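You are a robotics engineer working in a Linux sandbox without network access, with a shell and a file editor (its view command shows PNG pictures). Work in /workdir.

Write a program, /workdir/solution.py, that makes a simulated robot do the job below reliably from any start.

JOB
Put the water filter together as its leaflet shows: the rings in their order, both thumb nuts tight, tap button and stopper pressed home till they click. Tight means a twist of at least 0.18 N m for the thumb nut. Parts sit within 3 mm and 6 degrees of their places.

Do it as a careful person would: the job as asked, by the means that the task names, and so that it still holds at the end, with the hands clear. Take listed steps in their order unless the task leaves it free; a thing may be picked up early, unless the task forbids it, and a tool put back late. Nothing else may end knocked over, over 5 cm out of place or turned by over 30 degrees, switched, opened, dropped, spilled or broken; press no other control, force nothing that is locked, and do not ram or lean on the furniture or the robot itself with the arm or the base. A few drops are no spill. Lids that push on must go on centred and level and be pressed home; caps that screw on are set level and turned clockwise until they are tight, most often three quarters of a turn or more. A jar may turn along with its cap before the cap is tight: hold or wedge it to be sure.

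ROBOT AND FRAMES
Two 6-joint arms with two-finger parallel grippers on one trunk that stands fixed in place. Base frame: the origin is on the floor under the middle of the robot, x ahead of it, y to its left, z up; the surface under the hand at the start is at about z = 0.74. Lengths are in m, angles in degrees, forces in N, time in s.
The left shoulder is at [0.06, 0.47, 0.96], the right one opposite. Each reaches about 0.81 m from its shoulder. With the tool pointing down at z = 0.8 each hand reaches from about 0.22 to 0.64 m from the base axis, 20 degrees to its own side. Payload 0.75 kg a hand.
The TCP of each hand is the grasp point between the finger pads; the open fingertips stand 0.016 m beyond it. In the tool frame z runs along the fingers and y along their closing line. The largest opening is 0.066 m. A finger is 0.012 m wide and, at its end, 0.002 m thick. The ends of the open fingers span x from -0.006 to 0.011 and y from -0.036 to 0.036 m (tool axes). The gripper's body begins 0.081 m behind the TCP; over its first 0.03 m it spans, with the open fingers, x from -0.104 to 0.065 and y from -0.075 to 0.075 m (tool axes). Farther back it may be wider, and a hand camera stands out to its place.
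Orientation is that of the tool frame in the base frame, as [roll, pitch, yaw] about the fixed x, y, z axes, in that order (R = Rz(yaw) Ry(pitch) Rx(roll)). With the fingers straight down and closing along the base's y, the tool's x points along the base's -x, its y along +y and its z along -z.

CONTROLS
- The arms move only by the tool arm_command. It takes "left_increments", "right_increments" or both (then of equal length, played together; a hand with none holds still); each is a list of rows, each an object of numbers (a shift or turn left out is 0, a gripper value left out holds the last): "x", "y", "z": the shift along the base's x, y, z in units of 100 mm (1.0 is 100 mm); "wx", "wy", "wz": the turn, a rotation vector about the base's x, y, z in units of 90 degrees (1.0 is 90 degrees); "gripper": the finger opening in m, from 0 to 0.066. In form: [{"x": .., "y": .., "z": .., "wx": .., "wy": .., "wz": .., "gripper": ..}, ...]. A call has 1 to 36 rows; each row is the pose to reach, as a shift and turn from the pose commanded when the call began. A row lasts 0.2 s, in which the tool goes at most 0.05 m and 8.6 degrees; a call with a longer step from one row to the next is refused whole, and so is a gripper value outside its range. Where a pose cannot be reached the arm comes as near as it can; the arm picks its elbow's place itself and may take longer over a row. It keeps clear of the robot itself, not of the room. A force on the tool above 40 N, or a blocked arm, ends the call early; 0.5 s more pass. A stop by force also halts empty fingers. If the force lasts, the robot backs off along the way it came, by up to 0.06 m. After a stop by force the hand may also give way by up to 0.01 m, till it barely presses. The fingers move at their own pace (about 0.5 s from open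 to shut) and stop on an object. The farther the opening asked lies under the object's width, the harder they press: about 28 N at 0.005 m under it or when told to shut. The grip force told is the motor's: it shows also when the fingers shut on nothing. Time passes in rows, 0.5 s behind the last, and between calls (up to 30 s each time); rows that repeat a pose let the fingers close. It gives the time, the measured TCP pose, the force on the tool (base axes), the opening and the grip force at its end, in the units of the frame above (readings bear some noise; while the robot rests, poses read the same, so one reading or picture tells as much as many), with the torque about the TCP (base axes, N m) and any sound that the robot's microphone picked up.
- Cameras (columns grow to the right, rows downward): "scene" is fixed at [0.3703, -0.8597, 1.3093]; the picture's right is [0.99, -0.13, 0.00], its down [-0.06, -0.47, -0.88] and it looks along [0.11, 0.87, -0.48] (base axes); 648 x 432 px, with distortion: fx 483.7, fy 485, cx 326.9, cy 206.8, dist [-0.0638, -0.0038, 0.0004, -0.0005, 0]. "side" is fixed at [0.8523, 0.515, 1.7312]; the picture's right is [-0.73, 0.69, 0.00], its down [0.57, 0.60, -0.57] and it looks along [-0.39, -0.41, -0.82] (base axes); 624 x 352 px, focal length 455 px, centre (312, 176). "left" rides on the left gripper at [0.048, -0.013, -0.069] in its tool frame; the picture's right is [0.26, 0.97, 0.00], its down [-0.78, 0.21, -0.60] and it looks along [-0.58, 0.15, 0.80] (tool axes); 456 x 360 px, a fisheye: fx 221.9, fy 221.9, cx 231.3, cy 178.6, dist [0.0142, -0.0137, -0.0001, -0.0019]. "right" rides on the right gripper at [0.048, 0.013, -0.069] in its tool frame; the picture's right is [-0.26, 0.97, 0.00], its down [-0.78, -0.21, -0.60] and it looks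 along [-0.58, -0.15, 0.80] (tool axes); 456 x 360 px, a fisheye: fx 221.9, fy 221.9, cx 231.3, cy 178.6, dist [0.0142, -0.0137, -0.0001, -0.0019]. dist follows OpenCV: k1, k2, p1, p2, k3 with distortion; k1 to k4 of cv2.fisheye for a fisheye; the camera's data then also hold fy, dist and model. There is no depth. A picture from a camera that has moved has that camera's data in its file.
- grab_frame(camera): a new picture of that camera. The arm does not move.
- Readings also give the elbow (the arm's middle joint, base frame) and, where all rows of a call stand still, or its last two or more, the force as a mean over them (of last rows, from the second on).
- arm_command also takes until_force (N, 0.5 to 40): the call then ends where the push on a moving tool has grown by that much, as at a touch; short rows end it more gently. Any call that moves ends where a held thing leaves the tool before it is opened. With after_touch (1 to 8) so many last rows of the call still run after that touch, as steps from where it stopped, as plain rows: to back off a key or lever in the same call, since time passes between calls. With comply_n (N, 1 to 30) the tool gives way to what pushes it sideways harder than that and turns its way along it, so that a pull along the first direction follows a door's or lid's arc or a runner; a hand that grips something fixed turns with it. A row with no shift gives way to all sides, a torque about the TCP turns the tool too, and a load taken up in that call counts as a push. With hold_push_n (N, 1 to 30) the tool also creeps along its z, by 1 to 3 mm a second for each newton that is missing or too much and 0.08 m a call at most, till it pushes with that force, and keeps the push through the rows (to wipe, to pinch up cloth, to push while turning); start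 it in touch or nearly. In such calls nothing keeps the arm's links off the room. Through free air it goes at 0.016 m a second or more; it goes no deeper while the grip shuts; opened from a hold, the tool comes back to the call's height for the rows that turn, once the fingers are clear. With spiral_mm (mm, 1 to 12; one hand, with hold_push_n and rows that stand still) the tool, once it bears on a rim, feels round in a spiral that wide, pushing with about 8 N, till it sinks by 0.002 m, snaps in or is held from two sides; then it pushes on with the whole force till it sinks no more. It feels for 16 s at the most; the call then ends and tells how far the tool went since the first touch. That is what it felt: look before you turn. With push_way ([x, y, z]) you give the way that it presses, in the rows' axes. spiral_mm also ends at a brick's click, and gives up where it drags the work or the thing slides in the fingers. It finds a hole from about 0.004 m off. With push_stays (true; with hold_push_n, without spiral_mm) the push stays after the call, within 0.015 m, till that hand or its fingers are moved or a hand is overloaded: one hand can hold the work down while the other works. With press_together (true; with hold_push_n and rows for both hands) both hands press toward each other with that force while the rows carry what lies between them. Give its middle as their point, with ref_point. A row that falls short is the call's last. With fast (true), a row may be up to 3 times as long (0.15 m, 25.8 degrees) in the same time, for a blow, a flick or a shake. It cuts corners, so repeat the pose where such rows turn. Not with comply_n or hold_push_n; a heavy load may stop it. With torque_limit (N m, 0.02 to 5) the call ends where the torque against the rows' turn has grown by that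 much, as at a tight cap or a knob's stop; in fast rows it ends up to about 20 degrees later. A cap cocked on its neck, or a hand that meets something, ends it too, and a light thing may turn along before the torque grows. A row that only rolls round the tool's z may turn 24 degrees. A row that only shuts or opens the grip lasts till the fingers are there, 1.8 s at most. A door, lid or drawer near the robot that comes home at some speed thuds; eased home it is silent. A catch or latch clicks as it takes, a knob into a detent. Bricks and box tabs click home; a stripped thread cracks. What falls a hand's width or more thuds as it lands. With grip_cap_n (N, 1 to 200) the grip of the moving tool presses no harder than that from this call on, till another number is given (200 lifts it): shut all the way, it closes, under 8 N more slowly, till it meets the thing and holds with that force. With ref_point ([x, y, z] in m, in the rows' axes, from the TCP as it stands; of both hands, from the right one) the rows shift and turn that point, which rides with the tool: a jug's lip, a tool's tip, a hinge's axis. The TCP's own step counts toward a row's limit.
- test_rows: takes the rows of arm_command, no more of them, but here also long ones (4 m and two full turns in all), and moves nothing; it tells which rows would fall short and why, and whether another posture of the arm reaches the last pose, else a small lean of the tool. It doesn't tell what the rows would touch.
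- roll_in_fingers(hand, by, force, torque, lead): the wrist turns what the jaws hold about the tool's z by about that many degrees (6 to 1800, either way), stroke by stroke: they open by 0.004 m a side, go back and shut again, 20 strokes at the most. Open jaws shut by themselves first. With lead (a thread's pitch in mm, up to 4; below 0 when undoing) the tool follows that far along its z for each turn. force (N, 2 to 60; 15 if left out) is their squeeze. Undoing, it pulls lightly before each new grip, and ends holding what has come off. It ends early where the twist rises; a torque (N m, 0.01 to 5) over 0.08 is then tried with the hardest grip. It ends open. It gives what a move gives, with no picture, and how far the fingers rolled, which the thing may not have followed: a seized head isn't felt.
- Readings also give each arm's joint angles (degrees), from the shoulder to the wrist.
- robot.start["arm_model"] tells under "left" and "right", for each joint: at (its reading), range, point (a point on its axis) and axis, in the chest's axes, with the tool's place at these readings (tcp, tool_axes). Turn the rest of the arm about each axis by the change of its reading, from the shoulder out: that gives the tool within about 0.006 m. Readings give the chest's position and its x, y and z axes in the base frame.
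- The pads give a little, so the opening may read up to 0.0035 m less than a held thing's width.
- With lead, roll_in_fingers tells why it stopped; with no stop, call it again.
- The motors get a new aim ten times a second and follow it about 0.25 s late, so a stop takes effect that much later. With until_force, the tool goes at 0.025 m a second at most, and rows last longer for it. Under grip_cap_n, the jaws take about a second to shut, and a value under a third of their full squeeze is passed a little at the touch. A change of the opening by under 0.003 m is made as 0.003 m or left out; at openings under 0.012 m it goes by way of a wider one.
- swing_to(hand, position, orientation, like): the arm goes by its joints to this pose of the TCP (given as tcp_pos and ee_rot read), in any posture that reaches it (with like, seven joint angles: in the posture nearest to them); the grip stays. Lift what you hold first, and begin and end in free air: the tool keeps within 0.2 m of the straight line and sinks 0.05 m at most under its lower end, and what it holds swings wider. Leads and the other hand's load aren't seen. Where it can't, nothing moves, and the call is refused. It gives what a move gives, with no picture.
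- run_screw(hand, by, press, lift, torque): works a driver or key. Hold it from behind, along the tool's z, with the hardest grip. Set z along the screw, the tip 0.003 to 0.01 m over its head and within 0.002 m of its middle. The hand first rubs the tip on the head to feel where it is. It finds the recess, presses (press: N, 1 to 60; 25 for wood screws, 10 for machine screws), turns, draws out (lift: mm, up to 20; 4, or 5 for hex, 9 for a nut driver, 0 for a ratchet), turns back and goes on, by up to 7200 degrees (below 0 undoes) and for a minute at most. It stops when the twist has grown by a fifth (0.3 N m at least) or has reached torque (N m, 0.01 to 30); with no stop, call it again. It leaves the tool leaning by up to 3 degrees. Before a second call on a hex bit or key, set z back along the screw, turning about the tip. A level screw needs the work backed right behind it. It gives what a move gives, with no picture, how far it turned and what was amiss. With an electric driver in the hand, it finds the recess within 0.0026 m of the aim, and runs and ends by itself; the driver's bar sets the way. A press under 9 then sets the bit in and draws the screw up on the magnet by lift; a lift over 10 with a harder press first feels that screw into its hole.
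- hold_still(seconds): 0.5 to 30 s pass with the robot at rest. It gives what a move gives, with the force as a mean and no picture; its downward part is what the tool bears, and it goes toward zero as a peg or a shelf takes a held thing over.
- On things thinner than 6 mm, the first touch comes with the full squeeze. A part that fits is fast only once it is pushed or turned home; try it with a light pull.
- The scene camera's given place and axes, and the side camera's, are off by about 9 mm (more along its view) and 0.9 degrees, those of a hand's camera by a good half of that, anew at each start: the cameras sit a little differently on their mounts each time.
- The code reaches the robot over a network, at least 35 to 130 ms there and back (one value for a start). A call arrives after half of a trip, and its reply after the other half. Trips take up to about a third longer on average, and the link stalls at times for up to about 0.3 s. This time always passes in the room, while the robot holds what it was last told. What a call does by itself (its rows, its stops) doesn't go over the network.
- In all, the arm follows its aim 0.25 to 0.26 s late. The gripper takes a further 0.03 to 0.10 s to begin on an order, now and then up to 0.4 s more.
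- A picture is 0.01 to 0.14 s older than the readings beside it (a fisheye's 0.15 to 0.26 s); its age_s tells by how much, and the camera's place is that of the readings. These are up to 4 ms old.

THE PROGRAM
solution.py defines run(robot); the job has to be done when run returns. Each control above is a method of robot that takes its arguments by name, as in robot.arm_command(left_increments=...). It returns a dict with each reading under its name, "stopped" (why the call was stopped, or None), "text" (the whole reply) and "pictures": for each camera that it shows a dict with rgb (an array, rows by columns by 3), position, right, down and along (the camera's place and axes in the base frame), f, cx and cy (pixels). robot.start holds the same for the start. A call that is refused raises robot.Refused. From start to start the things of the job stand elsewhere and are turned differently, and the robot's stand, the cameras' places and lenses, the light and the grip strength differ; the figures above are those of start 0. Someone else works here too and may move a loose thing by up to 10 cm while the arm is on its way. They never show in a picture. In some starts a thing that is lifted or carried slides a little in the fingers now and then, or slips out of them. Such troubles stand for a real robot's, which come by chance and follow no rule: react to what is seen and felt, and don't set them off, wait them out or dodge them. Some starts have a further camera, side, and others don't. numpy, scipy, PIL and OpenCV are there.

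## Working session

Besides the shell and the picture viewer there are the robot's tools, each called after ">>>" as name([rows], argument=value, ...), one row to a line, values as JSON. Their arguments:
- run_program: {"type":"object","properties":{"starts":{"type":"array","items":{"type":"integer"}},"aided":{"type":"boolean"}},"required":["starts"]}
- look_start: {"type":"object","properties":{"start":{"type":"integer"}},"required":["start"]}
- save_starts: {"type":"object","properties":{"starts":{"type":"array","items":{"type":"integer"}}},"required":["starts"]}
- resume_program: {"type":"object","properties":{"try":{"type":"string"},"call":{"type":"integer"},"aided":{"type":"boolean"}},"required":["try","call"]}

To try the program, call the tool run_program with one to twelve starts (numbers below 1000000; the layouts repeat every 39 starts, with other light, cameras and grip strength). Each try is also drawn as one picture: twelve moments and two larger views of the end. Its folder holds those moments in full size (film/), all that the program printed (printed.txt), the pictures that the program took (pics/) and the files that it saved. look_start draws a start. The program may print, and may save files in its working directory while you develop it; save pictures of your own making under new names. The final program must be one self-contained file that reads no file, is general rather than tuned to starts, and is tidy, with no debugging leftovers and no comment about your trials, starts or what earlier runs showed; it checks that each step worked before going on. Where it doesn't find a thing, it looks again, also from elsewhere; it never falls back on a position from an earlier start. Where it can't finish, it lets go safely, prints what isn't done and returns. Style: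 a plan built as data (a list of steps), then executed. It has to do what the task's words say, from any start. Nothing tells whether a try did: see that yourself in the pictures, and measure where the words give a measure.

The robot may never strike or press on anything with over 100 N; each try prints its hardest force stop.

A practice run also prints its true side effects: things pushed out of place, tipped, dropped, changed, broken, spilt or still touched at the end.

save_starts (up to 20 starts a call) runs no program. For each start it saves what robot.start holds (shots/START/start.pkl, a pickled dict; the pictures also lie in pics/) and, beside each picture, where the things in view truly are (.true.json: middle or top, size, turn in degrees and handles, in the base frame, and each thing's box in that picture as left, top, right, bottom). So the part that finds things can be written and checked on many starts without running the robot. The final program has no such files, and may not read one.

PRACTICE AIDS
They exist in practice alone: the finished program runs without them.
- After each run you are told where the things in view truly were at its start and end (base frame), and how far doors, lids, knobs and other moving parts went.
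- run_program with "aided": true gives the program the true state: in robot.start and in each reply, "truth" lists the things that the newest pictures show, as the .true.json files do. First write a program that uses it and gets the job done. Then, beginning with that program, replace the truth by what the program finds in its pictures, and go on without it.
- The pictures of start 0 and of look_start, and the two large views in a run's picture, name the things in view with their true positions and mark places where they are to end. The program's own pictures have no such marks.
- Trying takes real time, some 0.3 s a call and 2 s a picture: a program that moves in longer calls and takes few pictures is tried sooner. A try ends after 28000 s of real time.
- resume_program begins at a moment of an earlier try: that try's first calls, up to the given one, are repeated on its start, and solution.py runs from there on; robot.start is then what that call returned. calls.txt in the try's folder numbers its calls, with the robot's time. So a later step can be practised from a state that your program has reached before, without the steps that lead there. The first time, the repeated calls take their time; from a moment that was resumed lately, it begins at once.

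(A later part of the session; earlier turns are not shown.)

```bash
cd /workdir; cat src/l_handling.py
```

```text
# ---------------------------------------------------------------- handling the parts

FINGERTIP = np.array([0.0075, 0.0, 0.016])
TAP_HANDLE = Kind("tap", None, [(0, 11, -12, 11)], grip=(22, 2, 0))
# How a part may have moved in the fingers: what is free, how unlikely that is, and the turn to begin the fit from.
WAYS_IN_HAND = [(GRIPPED, 0.0, (0, 0, 0)), *((PIVOTED, 0.05, (0, angle, 0)) for angle in (0, -0.25, 0.25, -0.5, 0.5)),
                *((TWISTED, 0.15, (angle, 0, 0)) for angle in (0, -0.07, 0.07))]
FEELING_OFFSETS = [np.zeros(3)] * 3 + [0.0018 * slanted(90, rad(heading)) for heading in (0, 180, 120, 300, 240, 60)]


def set_on(tool, held, goal):
    """The tool's pose, turned as little as can be, in which a held part lies as the goal does."""
    part = tool @ held.pose
    return pose(goal[:3, 3], turn_onto(part[:3, 2], goal[:3, 2]) @ part[:3, :3]) @ inverse(held.pose)


def gripped(held, kind):
    """A part's pose in the tool frame once the pads have squared and centred it, its y along their closing line."""
    R = turn_onto(UP, held[:3, 2] * [1, kind is TANK or abs(held[1, 2]) > 0.07, 1])
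    R = R @ turn(math.atan2(-R[1, 0], R[1, 1]) * UP)
    x, y, z = held[:3, 3]
    return pose([x, R[1] @ [0, math.copysign(kind.grip_radius, y), -kind.grip_height], z], R)


class Assembler(Looker):
    """Carries out the steps of the plan."""

    def clicked(self):
        """Whether a click was heard since the last part was picked up."""
        return any(arm.clicked for arm in self.arms)

    # ---- picking up and putting down

    def confirm(self, arm, thing):
        """Looks whether a part still lies where it did. Tells by how much it is seen beside that."""
        view, seen = arm.look(), replace(thing, spread=UPRIGHT)
        score = refit([view], seen, self.room.around(thing))
        shift, ray = seen.place - thing.place, unit(seen.place - view.camera()[:3, 3])
        shift -= 0.7 * ray * (shift @ ray)
        if score < 0.3 or norm(shift) > 0.005:
            raise Trouble(f"the {thing.kind.name} is no longer where it was")
        return shift

    def pick(self, thing, move):
        arm, kind, back = move.arm, thing.kind, way_back(move.tool)
        self.travel(arm, arm.calibration.angles(shifted(move.tool, HEADROOM * back)), gap_for(kind))
        if arm.close_in(shifted(move.tool, self.confirm(arm, thing) * [1, 1, 0.5]), PINCH, -back) > 0.005:
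            raise Trouble(f"something is in the way to the {kind.name}")
        arm.set_grip(0)
        if not arm.holds(kind) or arm.opening > 1.3 * kind.width:
            raise Trouble(f"the fingers missed the {kind.name}")
        for each in self.arms:
            each.clicked = False
        thing.pose, thing.holder, arm.held = gripped(inverse(arm.tool) @ thing.pose, kind), arm.calibration, thing
        self.rise(arm, HEADROOM, back)
        self.see_in_hand(arm, arm.look())

    def see_in_hand(self, arm, view):
        """Finds how the held part lies in the fingers: turned as before, unless the view clearly shows otherwise."""
        thing, down = arm.held, -arm.tool[2, :3] * [1, 0, 1]
        if thing.kind is SEAT:
            thing.stretch = 1.0, np.clip((arm.opening + 0.001) / SEAT.width, 0.9, 1.0), 1.0
        squared = gripped(thing.pose, thing.kind)
        fits, others = [], self.room.around() if thing.kind is TANK else ()
        for (spread, doubt, vector), slide in product(WAYS_IN_HAND, (0, 0.005)):
            guess = turned_about(squared, PINCH, squared[:3, :3] @ vector)
            trial = replace(thing, pose=shifted(guess, slide * down), spread=spread)
            score = refit([view], trial, others, (12 if thing.kind is TANK else 8, 8, 5, 3, 2))
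            change = 0.4 * angle_between(trial.axis, thing.axis) + 8 * norm(trial.place - thing.place)
            fits.append((score - doubt * (thing.kind is not TANK) - change, score, trial.pose))
        _, score, thing.pose = max(fits, key=lambda fit: fit[0])
        if score < (0.2 if thing.kind is TANK else 0.3) or not arm.holds(thing.kind):
            raise Trouble(f"the {thing.kind.name} does not lie well in the fingers")

    def hover(self, arm, stop):
        """Carries the held part over a stop. Gives the tool's pose at that stop."""
        tools = stop.pose @ SPINS @ inverse(arm.held.pose)
        costs = rate_tools(self.room, arm, tools, arm.held.kind, stop, spare=-0.002)
        if not np.isfinite(costs).any():
            raise Trouble(f"the {arm.held.kind.name} cannot be put down as it lies in the fingers")
        self.travel(arm, arm.calibration.angles(shifted(tools[costs.argmin()], stop.headroom * UP)))
        return tools[costs.argmin()]

    def release(self, arm):
        thing = arm.held
        thing.pose, thing.holder, thing.stretch, arm.held = arm.tool @ thing.pose, None, Thing.stretch, None
        return thing

    def let_go(self, arm, narrow=False):
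        thing = self.release(arm)
        arm.relax()
        arm.set_grip(max(gap_for(thing.kind, narrow), arm.opening + 0.008))
        self.rise(arm, HEADROOM, UP if narrow else way_back(arm.tool))
        return thing

    def set_down(self, arm, stop):
        tool = self.hover(arm, stop)
        arm.go_straight(shifted(tool, 0.01 * UP), 0.008)
        arm.lower(tool[2, 3] - 0.02)
        return self.let_go(arm)

    # ---- making room

    def fetch(self, thing, keep_free=()):
        """Takes a part to a free place, first moving what keeps the hand from it. Tells whether it could be reached."""
        for limit in (5.0, 5.5, np.inf):
            others = [*self.room.around(thing), *keep_free]
            places = free_places(self.room, thing.kind, others)
            move = plan_fetch(self.room, thing, places, others)
            if move and move.cost < limit:
                self.pick(thing, move)
                self.set_down(move.arm, move.stop)
                if thing.kind in DECKS:
                    self.inspected(thing)
                return True
            if places and limit < np.inf and not keep_free:
                blocker = find_blocker(self.room, thing)
                if blocker in self.loose():
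                    self.fetch(self.inspected(blocker), [Thing(BASE, shifted(thing.pose, -0.02 * UP))])
                elif self.room_to_draw():
                    self.draw_base()
        return False

    def inspected(self, thing):
        count, found = len(self.room.things), self.inspect(thing)
        if found is None or len(self.room.things) < count:
            raise Trouble(f"the {thing.kind.name} or a thing next to it is no longer where it was")
        return found

    def drawn_base(self):
        """The base as it would stand after a move by its tap, more or less along that and towards the robot."""
        along = self.base.pose[:3, 0] * (-1 if self.base.pose[0, 0] > 0.5 else 1)
        return Thing(BASE, shifted(self.base.pose, 0.05 * unit(along - [0.6, 0, 0])))

    def room_to_draw(self):
        return len(self.built) == 1 and self.room.beyond_board(self.drawn_base().place)[:2].max() < -0.07

    def draw_base(self):
        """Draws the base nearer by its tap, after clearing the way."""
        ghost, tap = self.drawn_base(), pose([*TAP.tubes[0, 4:], 0.051])
        for thing in self.loose():
            gaps = [norm(T[:2, 3] - thing.place[:2]) - thing.kind.radius for T in (ghost.pose, ghost.pose @ tap)]
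            in_the_way = gaps[0] < BASE.radius + 0.012 or gaps[1] < 0.06 * (thing.kind.top > 0.02)
            if in_the_way and not self.fetch(self.inspected(thing), [ghost]):
                raise Trouble(f"the {thing.kind.name} is in the base's way")
        grasps, grasp_costs = square_grasps(TAP_HANDLE)
        stops = [Stop(base.pose @ tap, [base, *self.loose()], final=True) for base in (self.base, ghost)]
        rated = [rate_grasps(self.room, grasps, TAP_HANDLE, stop) for stop in stops]
        costs = rated[0][1] + rated[1][1] + grasp_costs
        if not np.isfinite(costs).any():
            raise Trouble("the tap is out of reach")
        best = np.unravel_index(costs.argmin(), costs.shape)
        arm, tool, shift = self.arms[best[0]], rated[0][0][best], ghost.place - self.base.place
        self.travel(arm, arm.calibration.angles(shifted(tool, HEADROOM * UP)), gap_for(TAP_HANDLE, True))
        if not self.base_stands(arm.look()) or arm.close_in(tool, PINCH) > 0.005:
            raise Trouble("the base is not where it was")
        arm.set_grip(0)
        arm.go_straight(shifted(tool, shift), 0.004, push=5 * unit(shift), checks=0)
        arm.relax()
        handle = carry(arm.tool, PINCH)
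        heading = spun(math.atan2(*(handle - self.base.place)[1::-1]))
        self.shift_base(shifted(heading, np.r_[handle[:2] - carry(heading, tap[:3, 3])[:2], BOARD]))
        arm.set_grip(gap_for(TAP_HANDLE))
        self.rise(arm, HEADROOM)
        self.find_base_again()

    def base_in_reach(self):
        """Whether the hands can fit every part where the base stands, and turn the nuts in long strokes."""
        things = [self.base]
        for step, ghost in self.finished_filter().items():
            if (not within_reach(self.room, step.kind, self.goal(step, things, ghost))
                    or step.kind is NUT and len(plan_stroke(self.room, ghost, things)[1]) * STROKE_STEP < 90):
                return False
            things.append(ghost)
        return True

    def draw_base_near(self):
        while self.room_to_draw() and not self.base_in_reach():
            self.draw_base()

    def fetch_early(self):
        """Fetches the parts that the hand could not get at when their turn comes."""
        for rank, kind in enumerate(KINDS):
            for thing in self.loose(kind):
                earlier = [ghost for ghost in self.finished_filter().values() if ghost.kind in KINDS[:rank]]
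                stop = Stop(thing.pose, self.room.around(thing) + earlier)
                if thing in self.room.things and not within_reach(self.room, kind, stop):
                    self.fetch(self.inspected(thing))

    def finished_filter(self):
        """For each step that fits a part, that part as it will stand."""
        ghosts, supports = {}, {BASE: self.base}
        for step in PLAN:
            if step.action == "fit":
                place = supports[step.support].pose @ pose(1e-3 * np.array(step.place))
                ghosts[step] = supports[step.kind] = Thing(step.kind, place)
        return ghosts

    # ---- the steps

    def goal(self, step, things, ghost=None):
        place = ghost.place if ghost else carry(self.built[step.support, 0].pose, 1e-3 * np.array(step.place))
        return Stop(pose(place), things, 1e-3 * step.drop, True)

    def choose(self, step):
        """The part for a step: one that lies at its place already, else the one farthest to that side."""
        place = self.goal(step, []).pose[:3, 3]
        self.search([step.kind])
        if self.room.lacks(step.kind):
            self.search_on_things(step.kind)
        if self.room.lacks(step.kind):
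            self.inspect(Thing(step.kind, pose(place)))
        if not self.loose(step.kind):
            raise Trouble(f"no {step.kind.name} was found")
        return max(self.loose(step.kind), key=lambda thing: (
            not thing.doubted, norm(thing.place[:2] - place[:2]) < 0.03, thing.place[1] * (place - self.base.place)[1]))

    def bring(self, step):
        """Gets a part for the step into a hand, in a grasp that serves at its place, unless it lies there already."""
        part = None
        for _ in range(6):
            part = self.inspect(part if part in self.loose(step.kind) else self.choose(step))
            self.find_lost()
            if part not in self.loose(step.kind):
                continue
            goal = self.goal(step, self.room.around(part))
            if norm(part.place - goal.pose[:3, 3]) < 0.0025:
                return part
            move = plan_move(self.room, part, goal)
            if move is None:
                part.doubted = not self.fetch(part)
                if part.doubted:
                    raise Trouble(f"the {step.kind.name} is out of reach")
                continue
            self.pick(part, move)
            if move.stop.final:
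                return part
            self.set_down(move.arm, move.stop)
        raise Trouble(f"the {step.kind.name} could not be gripped as its place asks")

    def line_up(self, arm, step, offset):
        """Brings the held part just over where it will first touch. Gives the tool's height with the part home."""
        part, goal = arm.held, shifted(self.goal(step, []).pose, offset)
        tool = self.hover(arm, self.goal(step, self.room.around()))
        for count in range(7):
            better, foot = set_on(tool, part, goal), carry(part.pose, part.kind.bottom * UP)
            if norm(difference(tool, better)[3:]) > rad(6):
                tool = self.hover(arm, self.goal(step, self.room.around()))
                better = set_on(tool, part, goal)
            arm.close_in(shifted(better, (1e-3 * step.slide + 0.003) * UP), foot)
            self.see_in_hand(arm, arm.look())
            seen = arm.tool @ part.pose
            aside = norm((carry(seen, part.kind.bottom * UP) - goal[:3, 3])[:2])
            centred = aside < (5e-4 + 0.006 * part.kind.radius) * (1 + 0.15 * count)
            if centred and tilt_of(seen) < step.askew + 0.3 * count:
                return arm.tool[2, 3] - (seen - goal)[2, 3]
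        raise Trouble(f"the {step.kind.name} could not be lined up")

    def slide_on(self, arm, step):
        """Lowers the held part into place and lets go. If it catches, lifts it and tries again, then a little aside."""
        measured = False
        for count, offset in enumerate(FEELING_OFFSETS):
            self.hover(arm, self.goal(step, self.room.around()))
            view = arm.look()
            self.see_in_hand(arm, view)
            if not measured and (count == 2 or not self.base_stands(view)):
                self.find_base_again()
                measured = True
            if arm.lower(self.line_up(arm, step, offset)) < min(0.012, 4.3e-4 * step.slide):
                return self.let_go(arm, narrow=True)
            arm.relax()
            self.rise(arm)
        raise Trouble(f"the {step.kind.name} does not go on")

    def fit(self, step):
        part, views = self.bring(step), []
        for arm in self.arms:
            if arm.held:
                self.slide_on(arm, step)
                views.append(arm.look())
        self.check(step, part, views)
        self.built[step.slot] = part

    def check(self, step, part, views):
        """Makes sure that a part sits in its place, and notes how exactly."""
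        for again in (part.kind.radius > 0.05 or not views, True):
            part.pose, part.spread = self.goal(step, []).pose, NEARLY
            if again:
                views = views + self.look_at(part.place + part.kind.top * UP, 0.04 + part.kind.radius)
            score = refit(views, part, self.room.things, (6, 4, 3, 2, 2))
            miss = part.place - self.goal(step, []).pose[:3, 3]
            if score > 0.35 and norm(miss) < 0.0028 and tilt_of(part.pose) < 5:
                part.pose = pose(part.place * [1, 1, 0] + (part.place - miss) * UP)
                return
        raise Trouble(f"the {part.kind.name} does not sit in its place")

    def press(self, step):
        """Presses a part home, unless it has clicked home already."""
        part = self.built[step.slot]
        if not self.clicked():
            self.push_on(part, step.force)
        if not self.clicked():
            raise Trouble(f"the {step.kind.name} did not click")
        part.pose = shifted(part.pose, UP * (self.goal(step, []).pose[2, 3] - part.place[2]))

    def push_on(self, part, most):
        """Pushes on a part with the shut fingertips, harder and harder till it clicks."""
        turns = [grasp_pose(part.kind, lean)[:3, :3] for lean in range(6, 66, 6)]
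        touches = np.array([pose((part.kind.top + 0.008) * UP - R @ FINGERTIP, R) for R in turns])
        tools, costs = rate_grasps(self.room, touches, part.kind, Stop(part.pose, self.room.around(part), final=True))
        best = np.unravel_index((costs + 0.1 * np.arange(len(turns))).argmin(), costs.shape)
        if not np.isfinite(costs[best]):
            raise Trouble(f"the {part.kind.name} is out of reach")
        arm = self.arms[best[0]]
        self.travel(arm, arm.calibration.angles(shifted(tools[best], 0.035 * UP)), WIDE_OPEN)
        tool = shifted(tools[best], self.confirm(arm, part))
        arm.set_grip(0)
        arm.close_in(tool, FINGERTIP)
        arm.lower(arm.tool[2, 3] - 0.016)
        touching = arm.angles[None]
        for force in np.arange(4, most + 1, 4):
            if not self.clicked():
                arm.follow(touching, push=-force * UP, checks=0)
        arm.relax()
        self.rise(arm, HEADROOM)

    def see_nut(self, arm, nut):
        """Finds where a nut stands on its rod."""
        view = arm.look()
        trials = [replace(nut, pose=shifted(nut.pose, rise * UP), spread=UPRIGHT) for rise in (0, -0.004, 0.004)]
        scores = [refit([view], trial, (), (8, 5, 3, 2)) for trial in trials]
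        if max(scores) < 0.45:
            raise Trouble("the thumb nut is not where it was")
        nut.pose = pose(trials[np.argmax(scores)].place)

    def stroke(self, arm, nut, count):
        """Grips a nut and turns it, pressing the base down. Tells the steps turned and whether the twist ended them."""
        arm.set_grip(0)
        if abs(arm.opening - NUT.width) > 0.005:
            raise Trouble("the fingers missed the thumb nut")
        self.see_nut(arm, nut)
        tools = np.array([turned_about(arm.tool, nut.place, -rad(STROKE_STEP) * index * UP)
                          for index in range(1, count + 1)])
        postures = arm.calibration.angles(tools)
        count = first_true(comfort(postures) < -LEEWAY / 2)
        if count < 5:
            raise Trouble("the thumb nut is out of reach")
        try:
            arm.follow(postures[:count], push=-12 * UP, checks=0, torque_limit=0.25)
            arm.relax()
            stalled = False
        except Stopped:
            count, stalled = norm(postures[:count] - arm.angles, axis=1).argmin(), "torque" in arm.reply["stopped"]
        arm.set_grip(gap_for(NUT, True))
        return count, stalled

    def tighten(self, step):
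        """Turns a nut clockwise, stroke by stroke, till the twist stops a stroke and then another at its very start."""
        nut, home = self.built[step.slot], self.goal(step, []).pose[:3, 3]
        planned = np.r_[home[:2], nut.place[2]]
        nut.pose = pose(planned)
        arm, tools = plan_stroke(self.room, nut, self.room.around(nut))
        if arm is None:
            raise Trouble("there is no room to turn the thumb nut")
        at = middle = len(tools) // 2
        self.travel(arm, arm.calibration.angles(shifted(tools[at], NUT_HEADROOM * UP)), gap_for(NUT, True))
        if arm.close_in(shifted(tools[at], self.confirm(arm, nut) * [1, 1, 0]), PINCH) > 0.005:
            raise Trouble("something is in the way to the thumb nut")
        stalls = strokes = 0
        while stalls < 2:
            if strokes * len(tools) * STROKE_STEP > 12 * 360 or norm(nut.place - home) > 0.02:
                raise Trouble("the thumb nut does not turn tight")
            arm.follow(arm.calibration.angles(shifted(tools[:at + 1:2][::-1], nut.place - planned)))
            at, stalled = self.stroke(arm, nut, len(tools) - 1)
            stalls, strokes = stalled * (stalls + 1 if at < 10 else 1), strokes + 1
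        arm.follow(arm.calibration.angles(shifted(tools[min(at, middle):middle + 1], nut.place - planned)))
        self.rise(arm, HEADROOM)
        view = arm.look()
        if norm((nut.place - planned)[:2]) > 0.0015:
            self.find_base_again()
        self.check(step, nut, [view])

    def recover(self):
        """Gets the hands clear after trouble, and puts down what they still hold."""
        for arm in self.arms:
            if arm.held or not self.parked(arm):
                arm.relax()
                if arm.held and not arm.holds(arm.held.kind):
                    self.forget(self.release(arm))
                if not arm.held:
                    arm.set_grip(arm.opening + 0.012)
                self.rise(arm, 0.02)
            if arm.held:
                self.put_aside(arm)

    def put_aside(self, arm):
        """Puts the held part on a free place; if there is none, lowers it till it rests on what lies below."""
        kind, others = arm.held.kind, self.room.around()
        axes = UP, (arm.tool @ arm.held.pose)[:3, 2], *(slanted(90, heading) for heading in HEADINGS), -UP
        for above, axis, place in product((0.003, 0.015), axes, free_places(self.room, kind, others)):
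            stop = Stop(lying(kind, place, axis, BOARD + above), others)
            if np.isfinite(rate_tools(self.room, arm, stop.pose @ SPINS @ inverse(arm.held.pose), kind, stop)).any():
                return self.set_down(arm, stop)
        arm.lower(TABLE)
        return self.let_go(arm)


# ---------------------------------------------------------------- the job

ATTEMPTS = 8
# A fit or a plan that breaks down numerically counts as a failed attempt, too.
MISHAPS = (Trouble, ArithmeticError, LookupError, ValueError)


def insist(robot, worker, action, *arguments):
    """Does something; after trouble recovers and tries again. Gives the last trouble, or None once it has worked."""
    trouble, worker.room.balked = None, []
    for attempt in range(ATTEMPTS):
        worker.room.whim = np.random.default_rng(attempt).normal(0, 2, 6) * (attempt > 1)
        try:
            if trouble:
                worker.recover()
                worker.find_base_again()
                worker.find_lost()
            action(*arguments)
            return None
        except (*MISHAPS, robot.Refused) as error:
            trouble = error
            worker.room.balked += [arm.angles for arm in worker.arms if not worker.parked(arm)]
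    return trouble


def run(robot):
    worker = Assembler(robot)
    to_do = list(PLAN)
    trouble = insist(robot, worker, worker.survey)
    if not trouble:
        for preparation in (worker.draw_base_near, worker.fetch_early):
            insist(robot, worker, preparation)
    while to_do and not trouble:
        trouble = insist(robot, worker, getattr(worker, to_do[0].action), to_do[0])
        if not trouble:
            to_do.pop(0)
    try:
        worker.recover()
        for arm in worker.arms:
            worker.park(arm)
    except (*MISHAPS, robot.Refused) as error:
        print(f"The hands are not clear: {error}.")
    if to_do:
        print(f"Stopped, because {trouble}. Not done: {', '.join(map(str, to_do))}.")
    else:
        print("The filter is put together.")
```

```bash
cd /workdir; cat src/k_looking.py; cat src/f_arm.py
```

```text
# ---------------------------------------------------------------- looking around

REST = np.radians([5, -28, 112, 0, 95, 5])
TOUR = np.radians([[25, -21, 116, -11, 84, 126], [22, -17, 114, -24, 102, -4], [14, 9, 85, -24, 81, -122],
                   [-6, 36, 47, -29, 92, -122], [-28, 21, 72, -27, 68, -79], [-68, 25, 60, 20, 77, -129],
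                   [-56, 13, 74, -2, 97, -47], [-48, -3, 102, 14, 104, 25], [-68, 0, 98, 35, 91, 83],
                   [-36, 37, 43, 37, 100, 92], [-33, -25, 123, 34, 68, 74], [4, 20, 68, 8, 100, 25]])
MIRROR = {"left": np.ones(6), "right": np.array([-1, 1, 1, -1, 1, -1])}


class Looker:
    """Moves the arms through free air, one at a time, and keeps what is known of the room up to date."""

    def __init__(self, robot):
        self.arms = [Arm(robot, name) for name in HANDS]
        self.room = Room(self.arms)
        self.built, self.last_seen = {}, []

    @property
    def base(self):
        return self.built[BASE, 0]

    def loose(self, kind=None):
        return [thing for thing in self.room.around()
                if thing not in self.built.values() and kind in (None, thing.kind)]

    def parked(self, arm):
        return abs(arm.angles - REST * MIRROR[arm.name]).max() < rad(5)

    def park(self, arm):
        if not self.parked(arm):
            arm.follow(self.room.route(arm, REST * MIRROR[arm.name], arm.opening))

    def travel(self, arm, posture, opening=None):
        if comfort(posture) < -LEEWAY:
            raise Trouble(f"the {arm.name} arm cannot reach that far")
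        self.park(self.arms[arm is self.arms[0]])
        arm.follow(self.room.route(arm, posture, max(arm.opening, opening or 0)), opening)

    def rise(self, arm, least=0.02, way=UP):
        """Draws the hand straight back, at least so far and till it is in the clear."""
        heights = np.arange(0.005, 0.16, 0.005)
        postures = arm.calibration.angles(shifted(np.tile(arm.tool, (len(heights), 1, 1)), heights[:, None] * way))
        clear = self.room.clearance(arm, postures, arm.opening, arm.held, leeway=arm.leeway) > 0.012
        count = min(first_true(clear & (heights >= least)) + 1, first_true(comfort(postures) < -0.7 * arm.leeway))
        if count:
            arm.follow(postures[:count][::-2][::-1])

    def tour(self):
        """Views of the whole table, from both hands."""
        views = []
        for arm in (arm for arm in self.arms if not arm.held):
            postures = TOUR * MIRROR[arm.name]
            if self.room.things:
                postures = postures[self.room.clearance(arm, postures, WIDE_OPEN) > 0.015]
            for posture in postures:
                self.travel(arm, posture, WIDE_OPEN)
                views.append(arm.look())
        return views

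    def look_at(self, point, distance, count=2, arms=None):
        """Views of a point from different sides."""
        views = []
        for _ in range(count):
            choices = [(*viewpoint(self.room, arm, point, distance, views), arm)
                       for arm in arms or self.arms if not arm.held]
            _, posture, arm = min(choices, key=lambda choice: choice[0])
            if posture is not None:
                self.travel(arm, posture, WIDE_OPEN)
                views.append(arm.look())
        return views

    def survey(self):
        """Calibrates the arms and finds the things."""
        views, calibrations = self.tour(), [arm.calibration for arm in self.arms]
        for arm in calibrations:
            own = [view for view in views if view.calibration is arm]
            mount = mount_from_fingers([view.picture for view in own], arm.read_mount, own[-1].opening)
            arm.expected[12:] = arm.errors[12:] = difference(arm.read_mount, mount)
        doubtful = take_stock(self.room, views)
        self.built[BASE, 0] = self.room.things[0]
        for arm in self.arms:
            views += self.look_at(carry(self.base.pose, [0.03, 0, 0.15]), 0.1, 4, [arm])
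        adjust(views, self.room.things, (4, 3, 2, 2), cameras=True, calibrations=calibrations)
        if agreement(views, self.base, self.room.things) < 0.3:
            raise Trouble("the filter's base was not found")
        self.settle_doubts(doubtful)
        self.search(KINDS, views)

    def forget(self, thing):
        if thing in self.room.things:
            self.room.things.remove(thing)
            self.last_seen.append(thing.place)

    def forget_gone(self, views, things):
        """Forgets those of the things that near views show to be gone."""
        for thing in things:
            near = [view for view in best_views(views, thing.place, self.room.around(thing), 3)
                    if norm(view.camera()[:3, 3] - thing.place) < 0.33]
            if len(near) > 1 and agreement(near, thing, self.room.things) < 0.15:
                self.forget(thing)

    def find_lost(self):
        if self.last_seen:
            self.search(KINDS)

    def inspect(self, thing):
        """Looks at a part from near by. Gives it as it truly lies, or None if it is not there."""
        views = self.look_at(thing.place + thing.kind.top * UP, 0.035 + thing.kind.radius)
        known = thing in self.room.things
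        self.forget_gone(views, [other for other in self.loose() if known and other is not thing])
        self.room.things = [other for other in self.room.things if other is not thing]
        if thing.kind.colour:
            kinds = [kind for kind in KINDS if kind.colour == thing.kind.colour and self.room.lacks(kind)]
            score, found = recognise(self.room, views, kinds, thing.place, guess=thing)
            # A candle on its side is white on white, so its fit has to begin close by.
            for corner in 1.3 * CORNERS if thing.kind is CANDLE and score < 0.5 else ():
                fit = recognise(self.room, views, kinds, thing.place + corner, guess=thing)
                if fit[0] > max(score, 0.63):
                    score, found = fit
        else:
            found = replace(thing, spread=LOOSE)
            score = refit(views, found, self.room.things)
        if score < (0.35 if known and norm(found.place - thing.place) < 0.0025 else 0.5):
            self.last_seen.append(thing.place)
            return None
        found.doubted = False
        self.room.things.append(found)
        return found

    def settle_doubts(self, guesses):
        for guess in guesses:
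            if self.room.lacks(guess.kind) and self.room.gap_at(guess.place) > 0.004 and not self.inspect(guess):
                self.last_seen.pop()

    def search(self, kinds, views=()):
        """Looks for lacking things of these kinds: round where they last were, in poorly seen places, and all over."""
        views, places, self.last_seen = list(views), self.last_seen, []
        for look in ("near", "hidden", "all", "hidden"):
            if not any(self.room.lacks(kind) for kind in kinds):
                break
            if look == "near":
                new = [view for place in places for view in self.look_at(np.r_[place[:2], PART_HEIGHT], 0.17, 3)]
            elif look == "all":
                views, new = [], self.tour()
            else:
                new = [view for place in (hidden_places(self.room, views)[:4] if views else ())
                       for view in self.look_at(np.r_[place, PART_HEIGHT], 0.14)]
            if new:
                views += new
                self.forget_gone(views, self.loose())
                find_large(self.room, views)
                self.settle_doubts(find_small(self.room, views))

    def search_on_things(self, kind):
        """Looks for a small part that may have fallen on the base's plate, on the lid or into the tank."""
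        for large in self.room.around():
            if large.kind in DECKS and kind.colour and self.room.lacks(kind):
                level = self.room.level_at(large.place)
                overhead = Overhead(self.look_at(np.r_[large.place[:2], max(level, large.place[2]) + 0.04], 0.14, 3))
                places = overhead.peaks(overhead.patches(kind.colour, level - kind.bottom, 0.016), 0.2)
                for place in places[norm(places - large.place[:2], axis=1) < large.kind.radius][:3]:
                    if self.room.lacks(kind):
                        self.inspect(Thing(kind, lying(kind, place, UP, level)))

    def assembly(self, spread):
        """The base and what is built on it, as one thing."""
        places = carry(inverse(self.base.pose), [part.place for part in self.built.values()])
        tubes = [part.kind.tubes + [0, 0, z, z, x, y] for part, (x, y, z) in zip(self.built.values(), places)]
        return Thing(Kind("filter", None, 1e3 * np.vstack(tubes)), self.base.pose, spread)

    def apart_from_base(self):
        return [thing for thing in self.room.things if thing not in self.built.values()]

    def base_stands(self, view):
        """Whether a view shows the base where it is thought to be."""
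        seen = self.assembly(STANDING * [0.1, 0.1, 1, 1, 1, 0.2])
        return (refit([view], seen, self.apart_from_base(), (5, 3, 2, 2)) > 0.3
                and norm(carry(seen.pose - self.base.pose, RODS.tubes[:, [4, 5, 3]]), axis=1).max() < 0.002)

    def shift_base(self, new):
        change = new @ inverse(self.base.pose)
        for thing in self.built.values():
            thing.pose = change @ thing.pose

    def measure_base(self, views, guesses):
        """Moves the base to where the views show it, starting from guessed poses. Tells whether they do show it."""
        assembly = self.assembly(STANDING)
        trials = [replace(assembly, pose=guess) for guess in guesses]
        scores = [refit(views, trial, self.apart_from_base()) for trial in trials]
        if max(scores) > 0.33:
            self.shift_base(trials[np.argmax(scores)].pose)
        return max(scores) > 0.33

    def find_base_again(self):
        """Makes sure where the base stands, in case it has been moved."""
        def look_closely():
            views = self.look_at(carry(self.base.pose, [0.03, 0, 0.19]), 0.12, 5)
            return self.measure_base(views, [self.base.pose @ spun(angle) for angle in (0, 0.1, -0.1)])

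        if self.built and not look_closely():
            views = self.tour()
            found = find_base(views, Overhead(views)).pose
            if not (self.measure_base(views, [found, pose(found[:3, 3], self.base.pose[:3, :3])]) and look_closely()):
                raise Trouble("the filter's base is not where it was")


# ---------------------------------------------------------------- moving an arm

WIDE_OPEN, LIGHT_PUSH = 0.066, 3.0
# The joints are springs with dry friction that grows with their load.
LINK_WEIGHTS = (16.0, 10.0, 4.0)
SAG = np.radians([0.0, 0.205, 0.18, 0.55, 0.45, 0.0])
GIVE = np.radians([0.44, 0.205, 0.18, 0.9, 0.8, 2.8])
STICTION = np.radians([0.26, 0.11, 0.11, 0.1, 0.08, 0.27])
DRAG = np.radians([0.0, 0.1, 0.1, 0.0, 0.0, 0.0])


class Trouble(Exception):
    """A step did not work out."""


class Stopped(Trouble):
    """A move ended early."""


def sag_and_friction(angles, push=(0.0, 0.0, 0.0)):
    """How far a command has to lead each joint to bear the arm and a push at the tool, and how much more to move it."""
    *frames, tool = joint_frames(angles)
    ends = [T[:3, 3] for T in (frames[1], frames[2], frames[4], tool)]
    levers = [weight * (end - start) for weight, start, end in zip(LINK_WEIGHTS, ends, ends[1:])]
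    weight = np.array([T[:3, axis] @ np.cross(sum(levers[first:], np.zeros(3)), UP)
                       for T, axis, first in zip(frames, JOINT_AXES, (0, 0, 1, 2, 2, 3))])
    load = np.dot(push, jacobian(angles)[:3])
    return SAG * weight + GIVE * load, STICTION + DRAG * abs(weight + load)


def straight_path(start, goal, step, turn_step=5.0):
    """Evenly spaced poses on the line from start (left out) to goal."""
    shift, vector = goal[:3, 3] - start[:3, 3], turn_vector(goal[:3, :3] @ start[:3, :3].T)
    count = max(1, math.ceil(norm(shift) / step), math.ceil(deg(norm(vector)) / turn_step))
    return np.array([pose(start[:3, 3] + part * shift, turn(part * vector) @ start[:3, :3])
                     for part in np.arange(1, count + 1) / count])


def joint_path(postures, step=0.03, turn_step=6.5):
    """Postures along the joints' straight way through the given ones (the first left out), a row apart."""
    path = []
    for start, end in zip(postures, postures[1:]):
        tools = joint_frames(np.linspace(start, end, 9))[-1]
        shift = norm(np.diff(tools[:, :3, 3], axis=0), axis=1).max()
        swing = Rotation.from_matrix(tools[1:, :3, :3] @ np.swapaxes(tools[:-1, :3, :3], 1, 2)).magnitude().max()
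        count = math.ceil(max(8 * shift / step, deg(8 * swing) / turn_step, deg(abs(end - start).max()) / 10, 1e-3))
        path.extend(np.linspace(start, end, count + 1)[1:])


class Arm:
    """One arm, moved in true poses. It keeps track of its command (the aim) and of how far that leads each joint."""

    def __init__(self, robot, name):
        self.robot, self.name = robot, name
        start = robot.start
        shoulder = np.add(start["chest position"], start["arm_model"][name]["point"][1])
        mount = inverse(self.read_pose(start)) @ Picture(start["pictures"][name]).read_pose
        self.calibration = Calibration(shoulder, mount)
        self.held, self.clicked = None, False
        self.note(start)
        self.take_aim_at_rest()

    def take_aim_at_rest(self):
        """Takes the aim to be the one that holds the arm where it is."""
        self.lead = sag_and_friction(self.angles)[0]
        self.aim, self.aim_checks = self.calibration.read_tool(self.angles + self.lead), 0

    def read_pose(self, reply):
        rotation = Rotation.from_euler("xyz", reply[self.name + "_ee_rot"], degrees=True)
        return pose(reply[self.name + "_tcp_pos"], rotation.as_matrix())

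    def note(self, reply):
        self.reply = reply
        self.angles = self.calibration.read_angles(self.read_pose(reply))
        self.opening = reply[self.name + "_opening"]
        self.clicked |= "snap" in str(reply.get("heard"))

    @property
    def tool(self):
        return self.calibration.tool(self.angles)

    @property
    def leeway(self):
        """How far a move may go into barred postures: at least as far as the arm is in them now."""
        return max(LEEWAY, rad(1) - comfort(self.angles))

    def holds(self, kind):
        """Whether the shut fingers are kept apart as by a part of that kind; their pads give a little."""
        return self.opening > 0.7 * kind.width - 0.0028

    def row(self, aim, grip):
        shift, vector = aim[:3, 3] - self.aim[:3, 3], turn_vector(aim[:3, :3] @ self.aim[:3, :3].T)
        row = dict(zip(("x", "y", "z", "wx", "wy", "wz"), np.r_[shift / 0.1, vector / rad(90)].round(6).tolist()))
        return row if grip is None else {**row, "gripper": float(np.clip(grip, 0, WIDE_OPEN))}

    def send(self, aims, grip=None, **options):
        """Plays aims as rows."""
        path = np.vstack([straight_path(start, end, 0.045, 8.5) for start, end in zip([self.aim, *aims], aims)])
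        for batch in np.array_split(path, math.ceil(len(path) / 36)):
            rows = [self.row(aim, grip) for aim in batch]
            self.note(self.robot.arm_command(**{self.name + "_increments": rows}, **options))
            self.aim = batch[-1]
            if self.reply["stopped"]:
                self.take_aim_at_rest()
                raise Stopped(f"the {self.name} arm was stopped: {self.reply['stopped']}")

    def follow(self, postures, grip=None, push=(0.0, 0.0, 0.0), checks=2, **options):
        """Goes through the postures, leading each joint by its sag and friction.

        In free air the aim is checked at the end, and a miss is made up for."""
        if comfort(postures).min() < -self.leeway:
            raise Trouble(f"the {self.name} arm cannot go that way")
        last, run = self.angles, np.zeros(6)
        for batch in np.array_split(postures, math.ceil(len(postures) / 28)):
            aims = []
            for posture in batch:
                sag, friction = sag_and_friction(posture, push)
                self.lead = (self.lead + 12 * (posture - last)).clip(sag - friction, sag + friction)
                run = np.where(run * (posture - last) < 0, 0, run) + posture - last
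                aims.append(self.calibration.read_tool(posture + self.lead))
                last = posture
            self.send(aims + aims[-1:] * 2, grip, **options)
        if checks and self.check_aim(last + self.lead, abs(run) > rad(1.5)) > 0.003:
            self.follow(postures[-1:], checks=checks - 1)

    def check_aim(self, aimed, sliding):
        """Corrects the aim as it is believed to stand, by where the joints have come to rest. Tells by how much."""
        sag, friction = sag_and_friction(self.angles)
        lead = np.where(sliding, self.lead, (aimed - self.angles).clip(sag - friction, sag + friction))
        step = difference(self.aim, self.calibration.read_tool(self.angles + lead))
        self.aim_checks = 1 if norm(step[:3]) > 0.006 else min(self.aim_checks + 1, 4)
        self.aim = nudged(self.aim, step / self.aim_checks)
        return norm(step[:3]) / self.aim_checks

    def go_straight(self, goal, step=0.015, **options):
        self.follow(self.calibration.angles(straight_path(self.tool, goal, step)), **options)

    def creep(self, aim, rows, way=-UP):
        """Creeps along a way for so many rows, pushing lightly. Tells how far it went."""
        before, start = self.angles, self.tool
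        self.send([aim] * rows, hold_push_n=LIGHT_PUSH, push_way=way.tolist())
        went = (self.tool - start)[:3, 3] @ way
        sag, friction = sag_and_friction(self.angles, LIGHT_PUSH * way * (rows > 2 and went < 0.008))
        self.lead = (self.lead + 12 * (self.angles - before)).clip(sag - friction, sag + friction)
        crept = (self.calibration.read_tool(self.angles + self.lead) - self.aim)[:3, 3] @ way
        self.aim, self.aim_checks = shifted(self.aim, crept * way), 1
        return went

    def close_in(self, goal, point, way=-UP):
        """Creeps the last stretch to a goal while the wrist, which sticks least, steers a point of the tool.

        Tells how far short of the goal it has been held up."""
        high, low = shifted(goal, -0.03 * way), shifted(goal, -0.02 * way)
        approach = np.vstack([straight_path(self.tool, high, 0.01), straight_path(high, low, 0.004)])
        self.follow(self.calibration.angles(approach))
        self.send([turned_about(self.aim, self.calibration.shoulder[:3, 3], -self.lead[0] * UP)])
        self.lead[0], progress, across = 0.0, [1.0], np.eye(3) - np.outer(way, way)
        while True:
            miss = carry(goal, point) - carry(self.tool, point)
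            if miss @ way < 0.001 or sum(progress[-4:]) < 0.001 or len(progress) > 40:
                return miss @ way
            steering = np.linalg.pinv(-across @ skew(self.tool[:3, :3] @ (point + WRIST_TO_TCP * UP)), 0.4)
            vector = 0.8 * steering @ miss * (norm(across @ miss) > 4e-4)
            aim = turned_about(self.aim, carry(self.aim, -WRIST_TO_TCP * UP), vector)
            progress.append(self.creep(aim, 1 if miss @ way < 0.007 else 2, way))

    def lower(self, height):
        """Creeps down till the tool is at a height or rests on something. Tells how far above that height it is."""
        for _ in range(12):
            left = self.tool[2, 3] - height
            if left < 0.001 or self.creep(self.aim, 8 if left > 0.012 else 5) < 0.0012:
                break
        return self.tool[2, 3] - height

    def relax(self):
        """Takes back any push, so that the tool stays where it is when the fingers open."""
        self.lead = sag_and_friction(self.angles)[0]
        self.send([self.calibration.read_tool(self.angles + self.lead)] * 2)

        self.send([self.aim] * 3, opening)

    def look(self):
        picture = Picture(self.robot.grab_frame(camera=self.name)["pictures"][self.name])
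        return View(picture, self.calibration, self.angles, self.opening)
```

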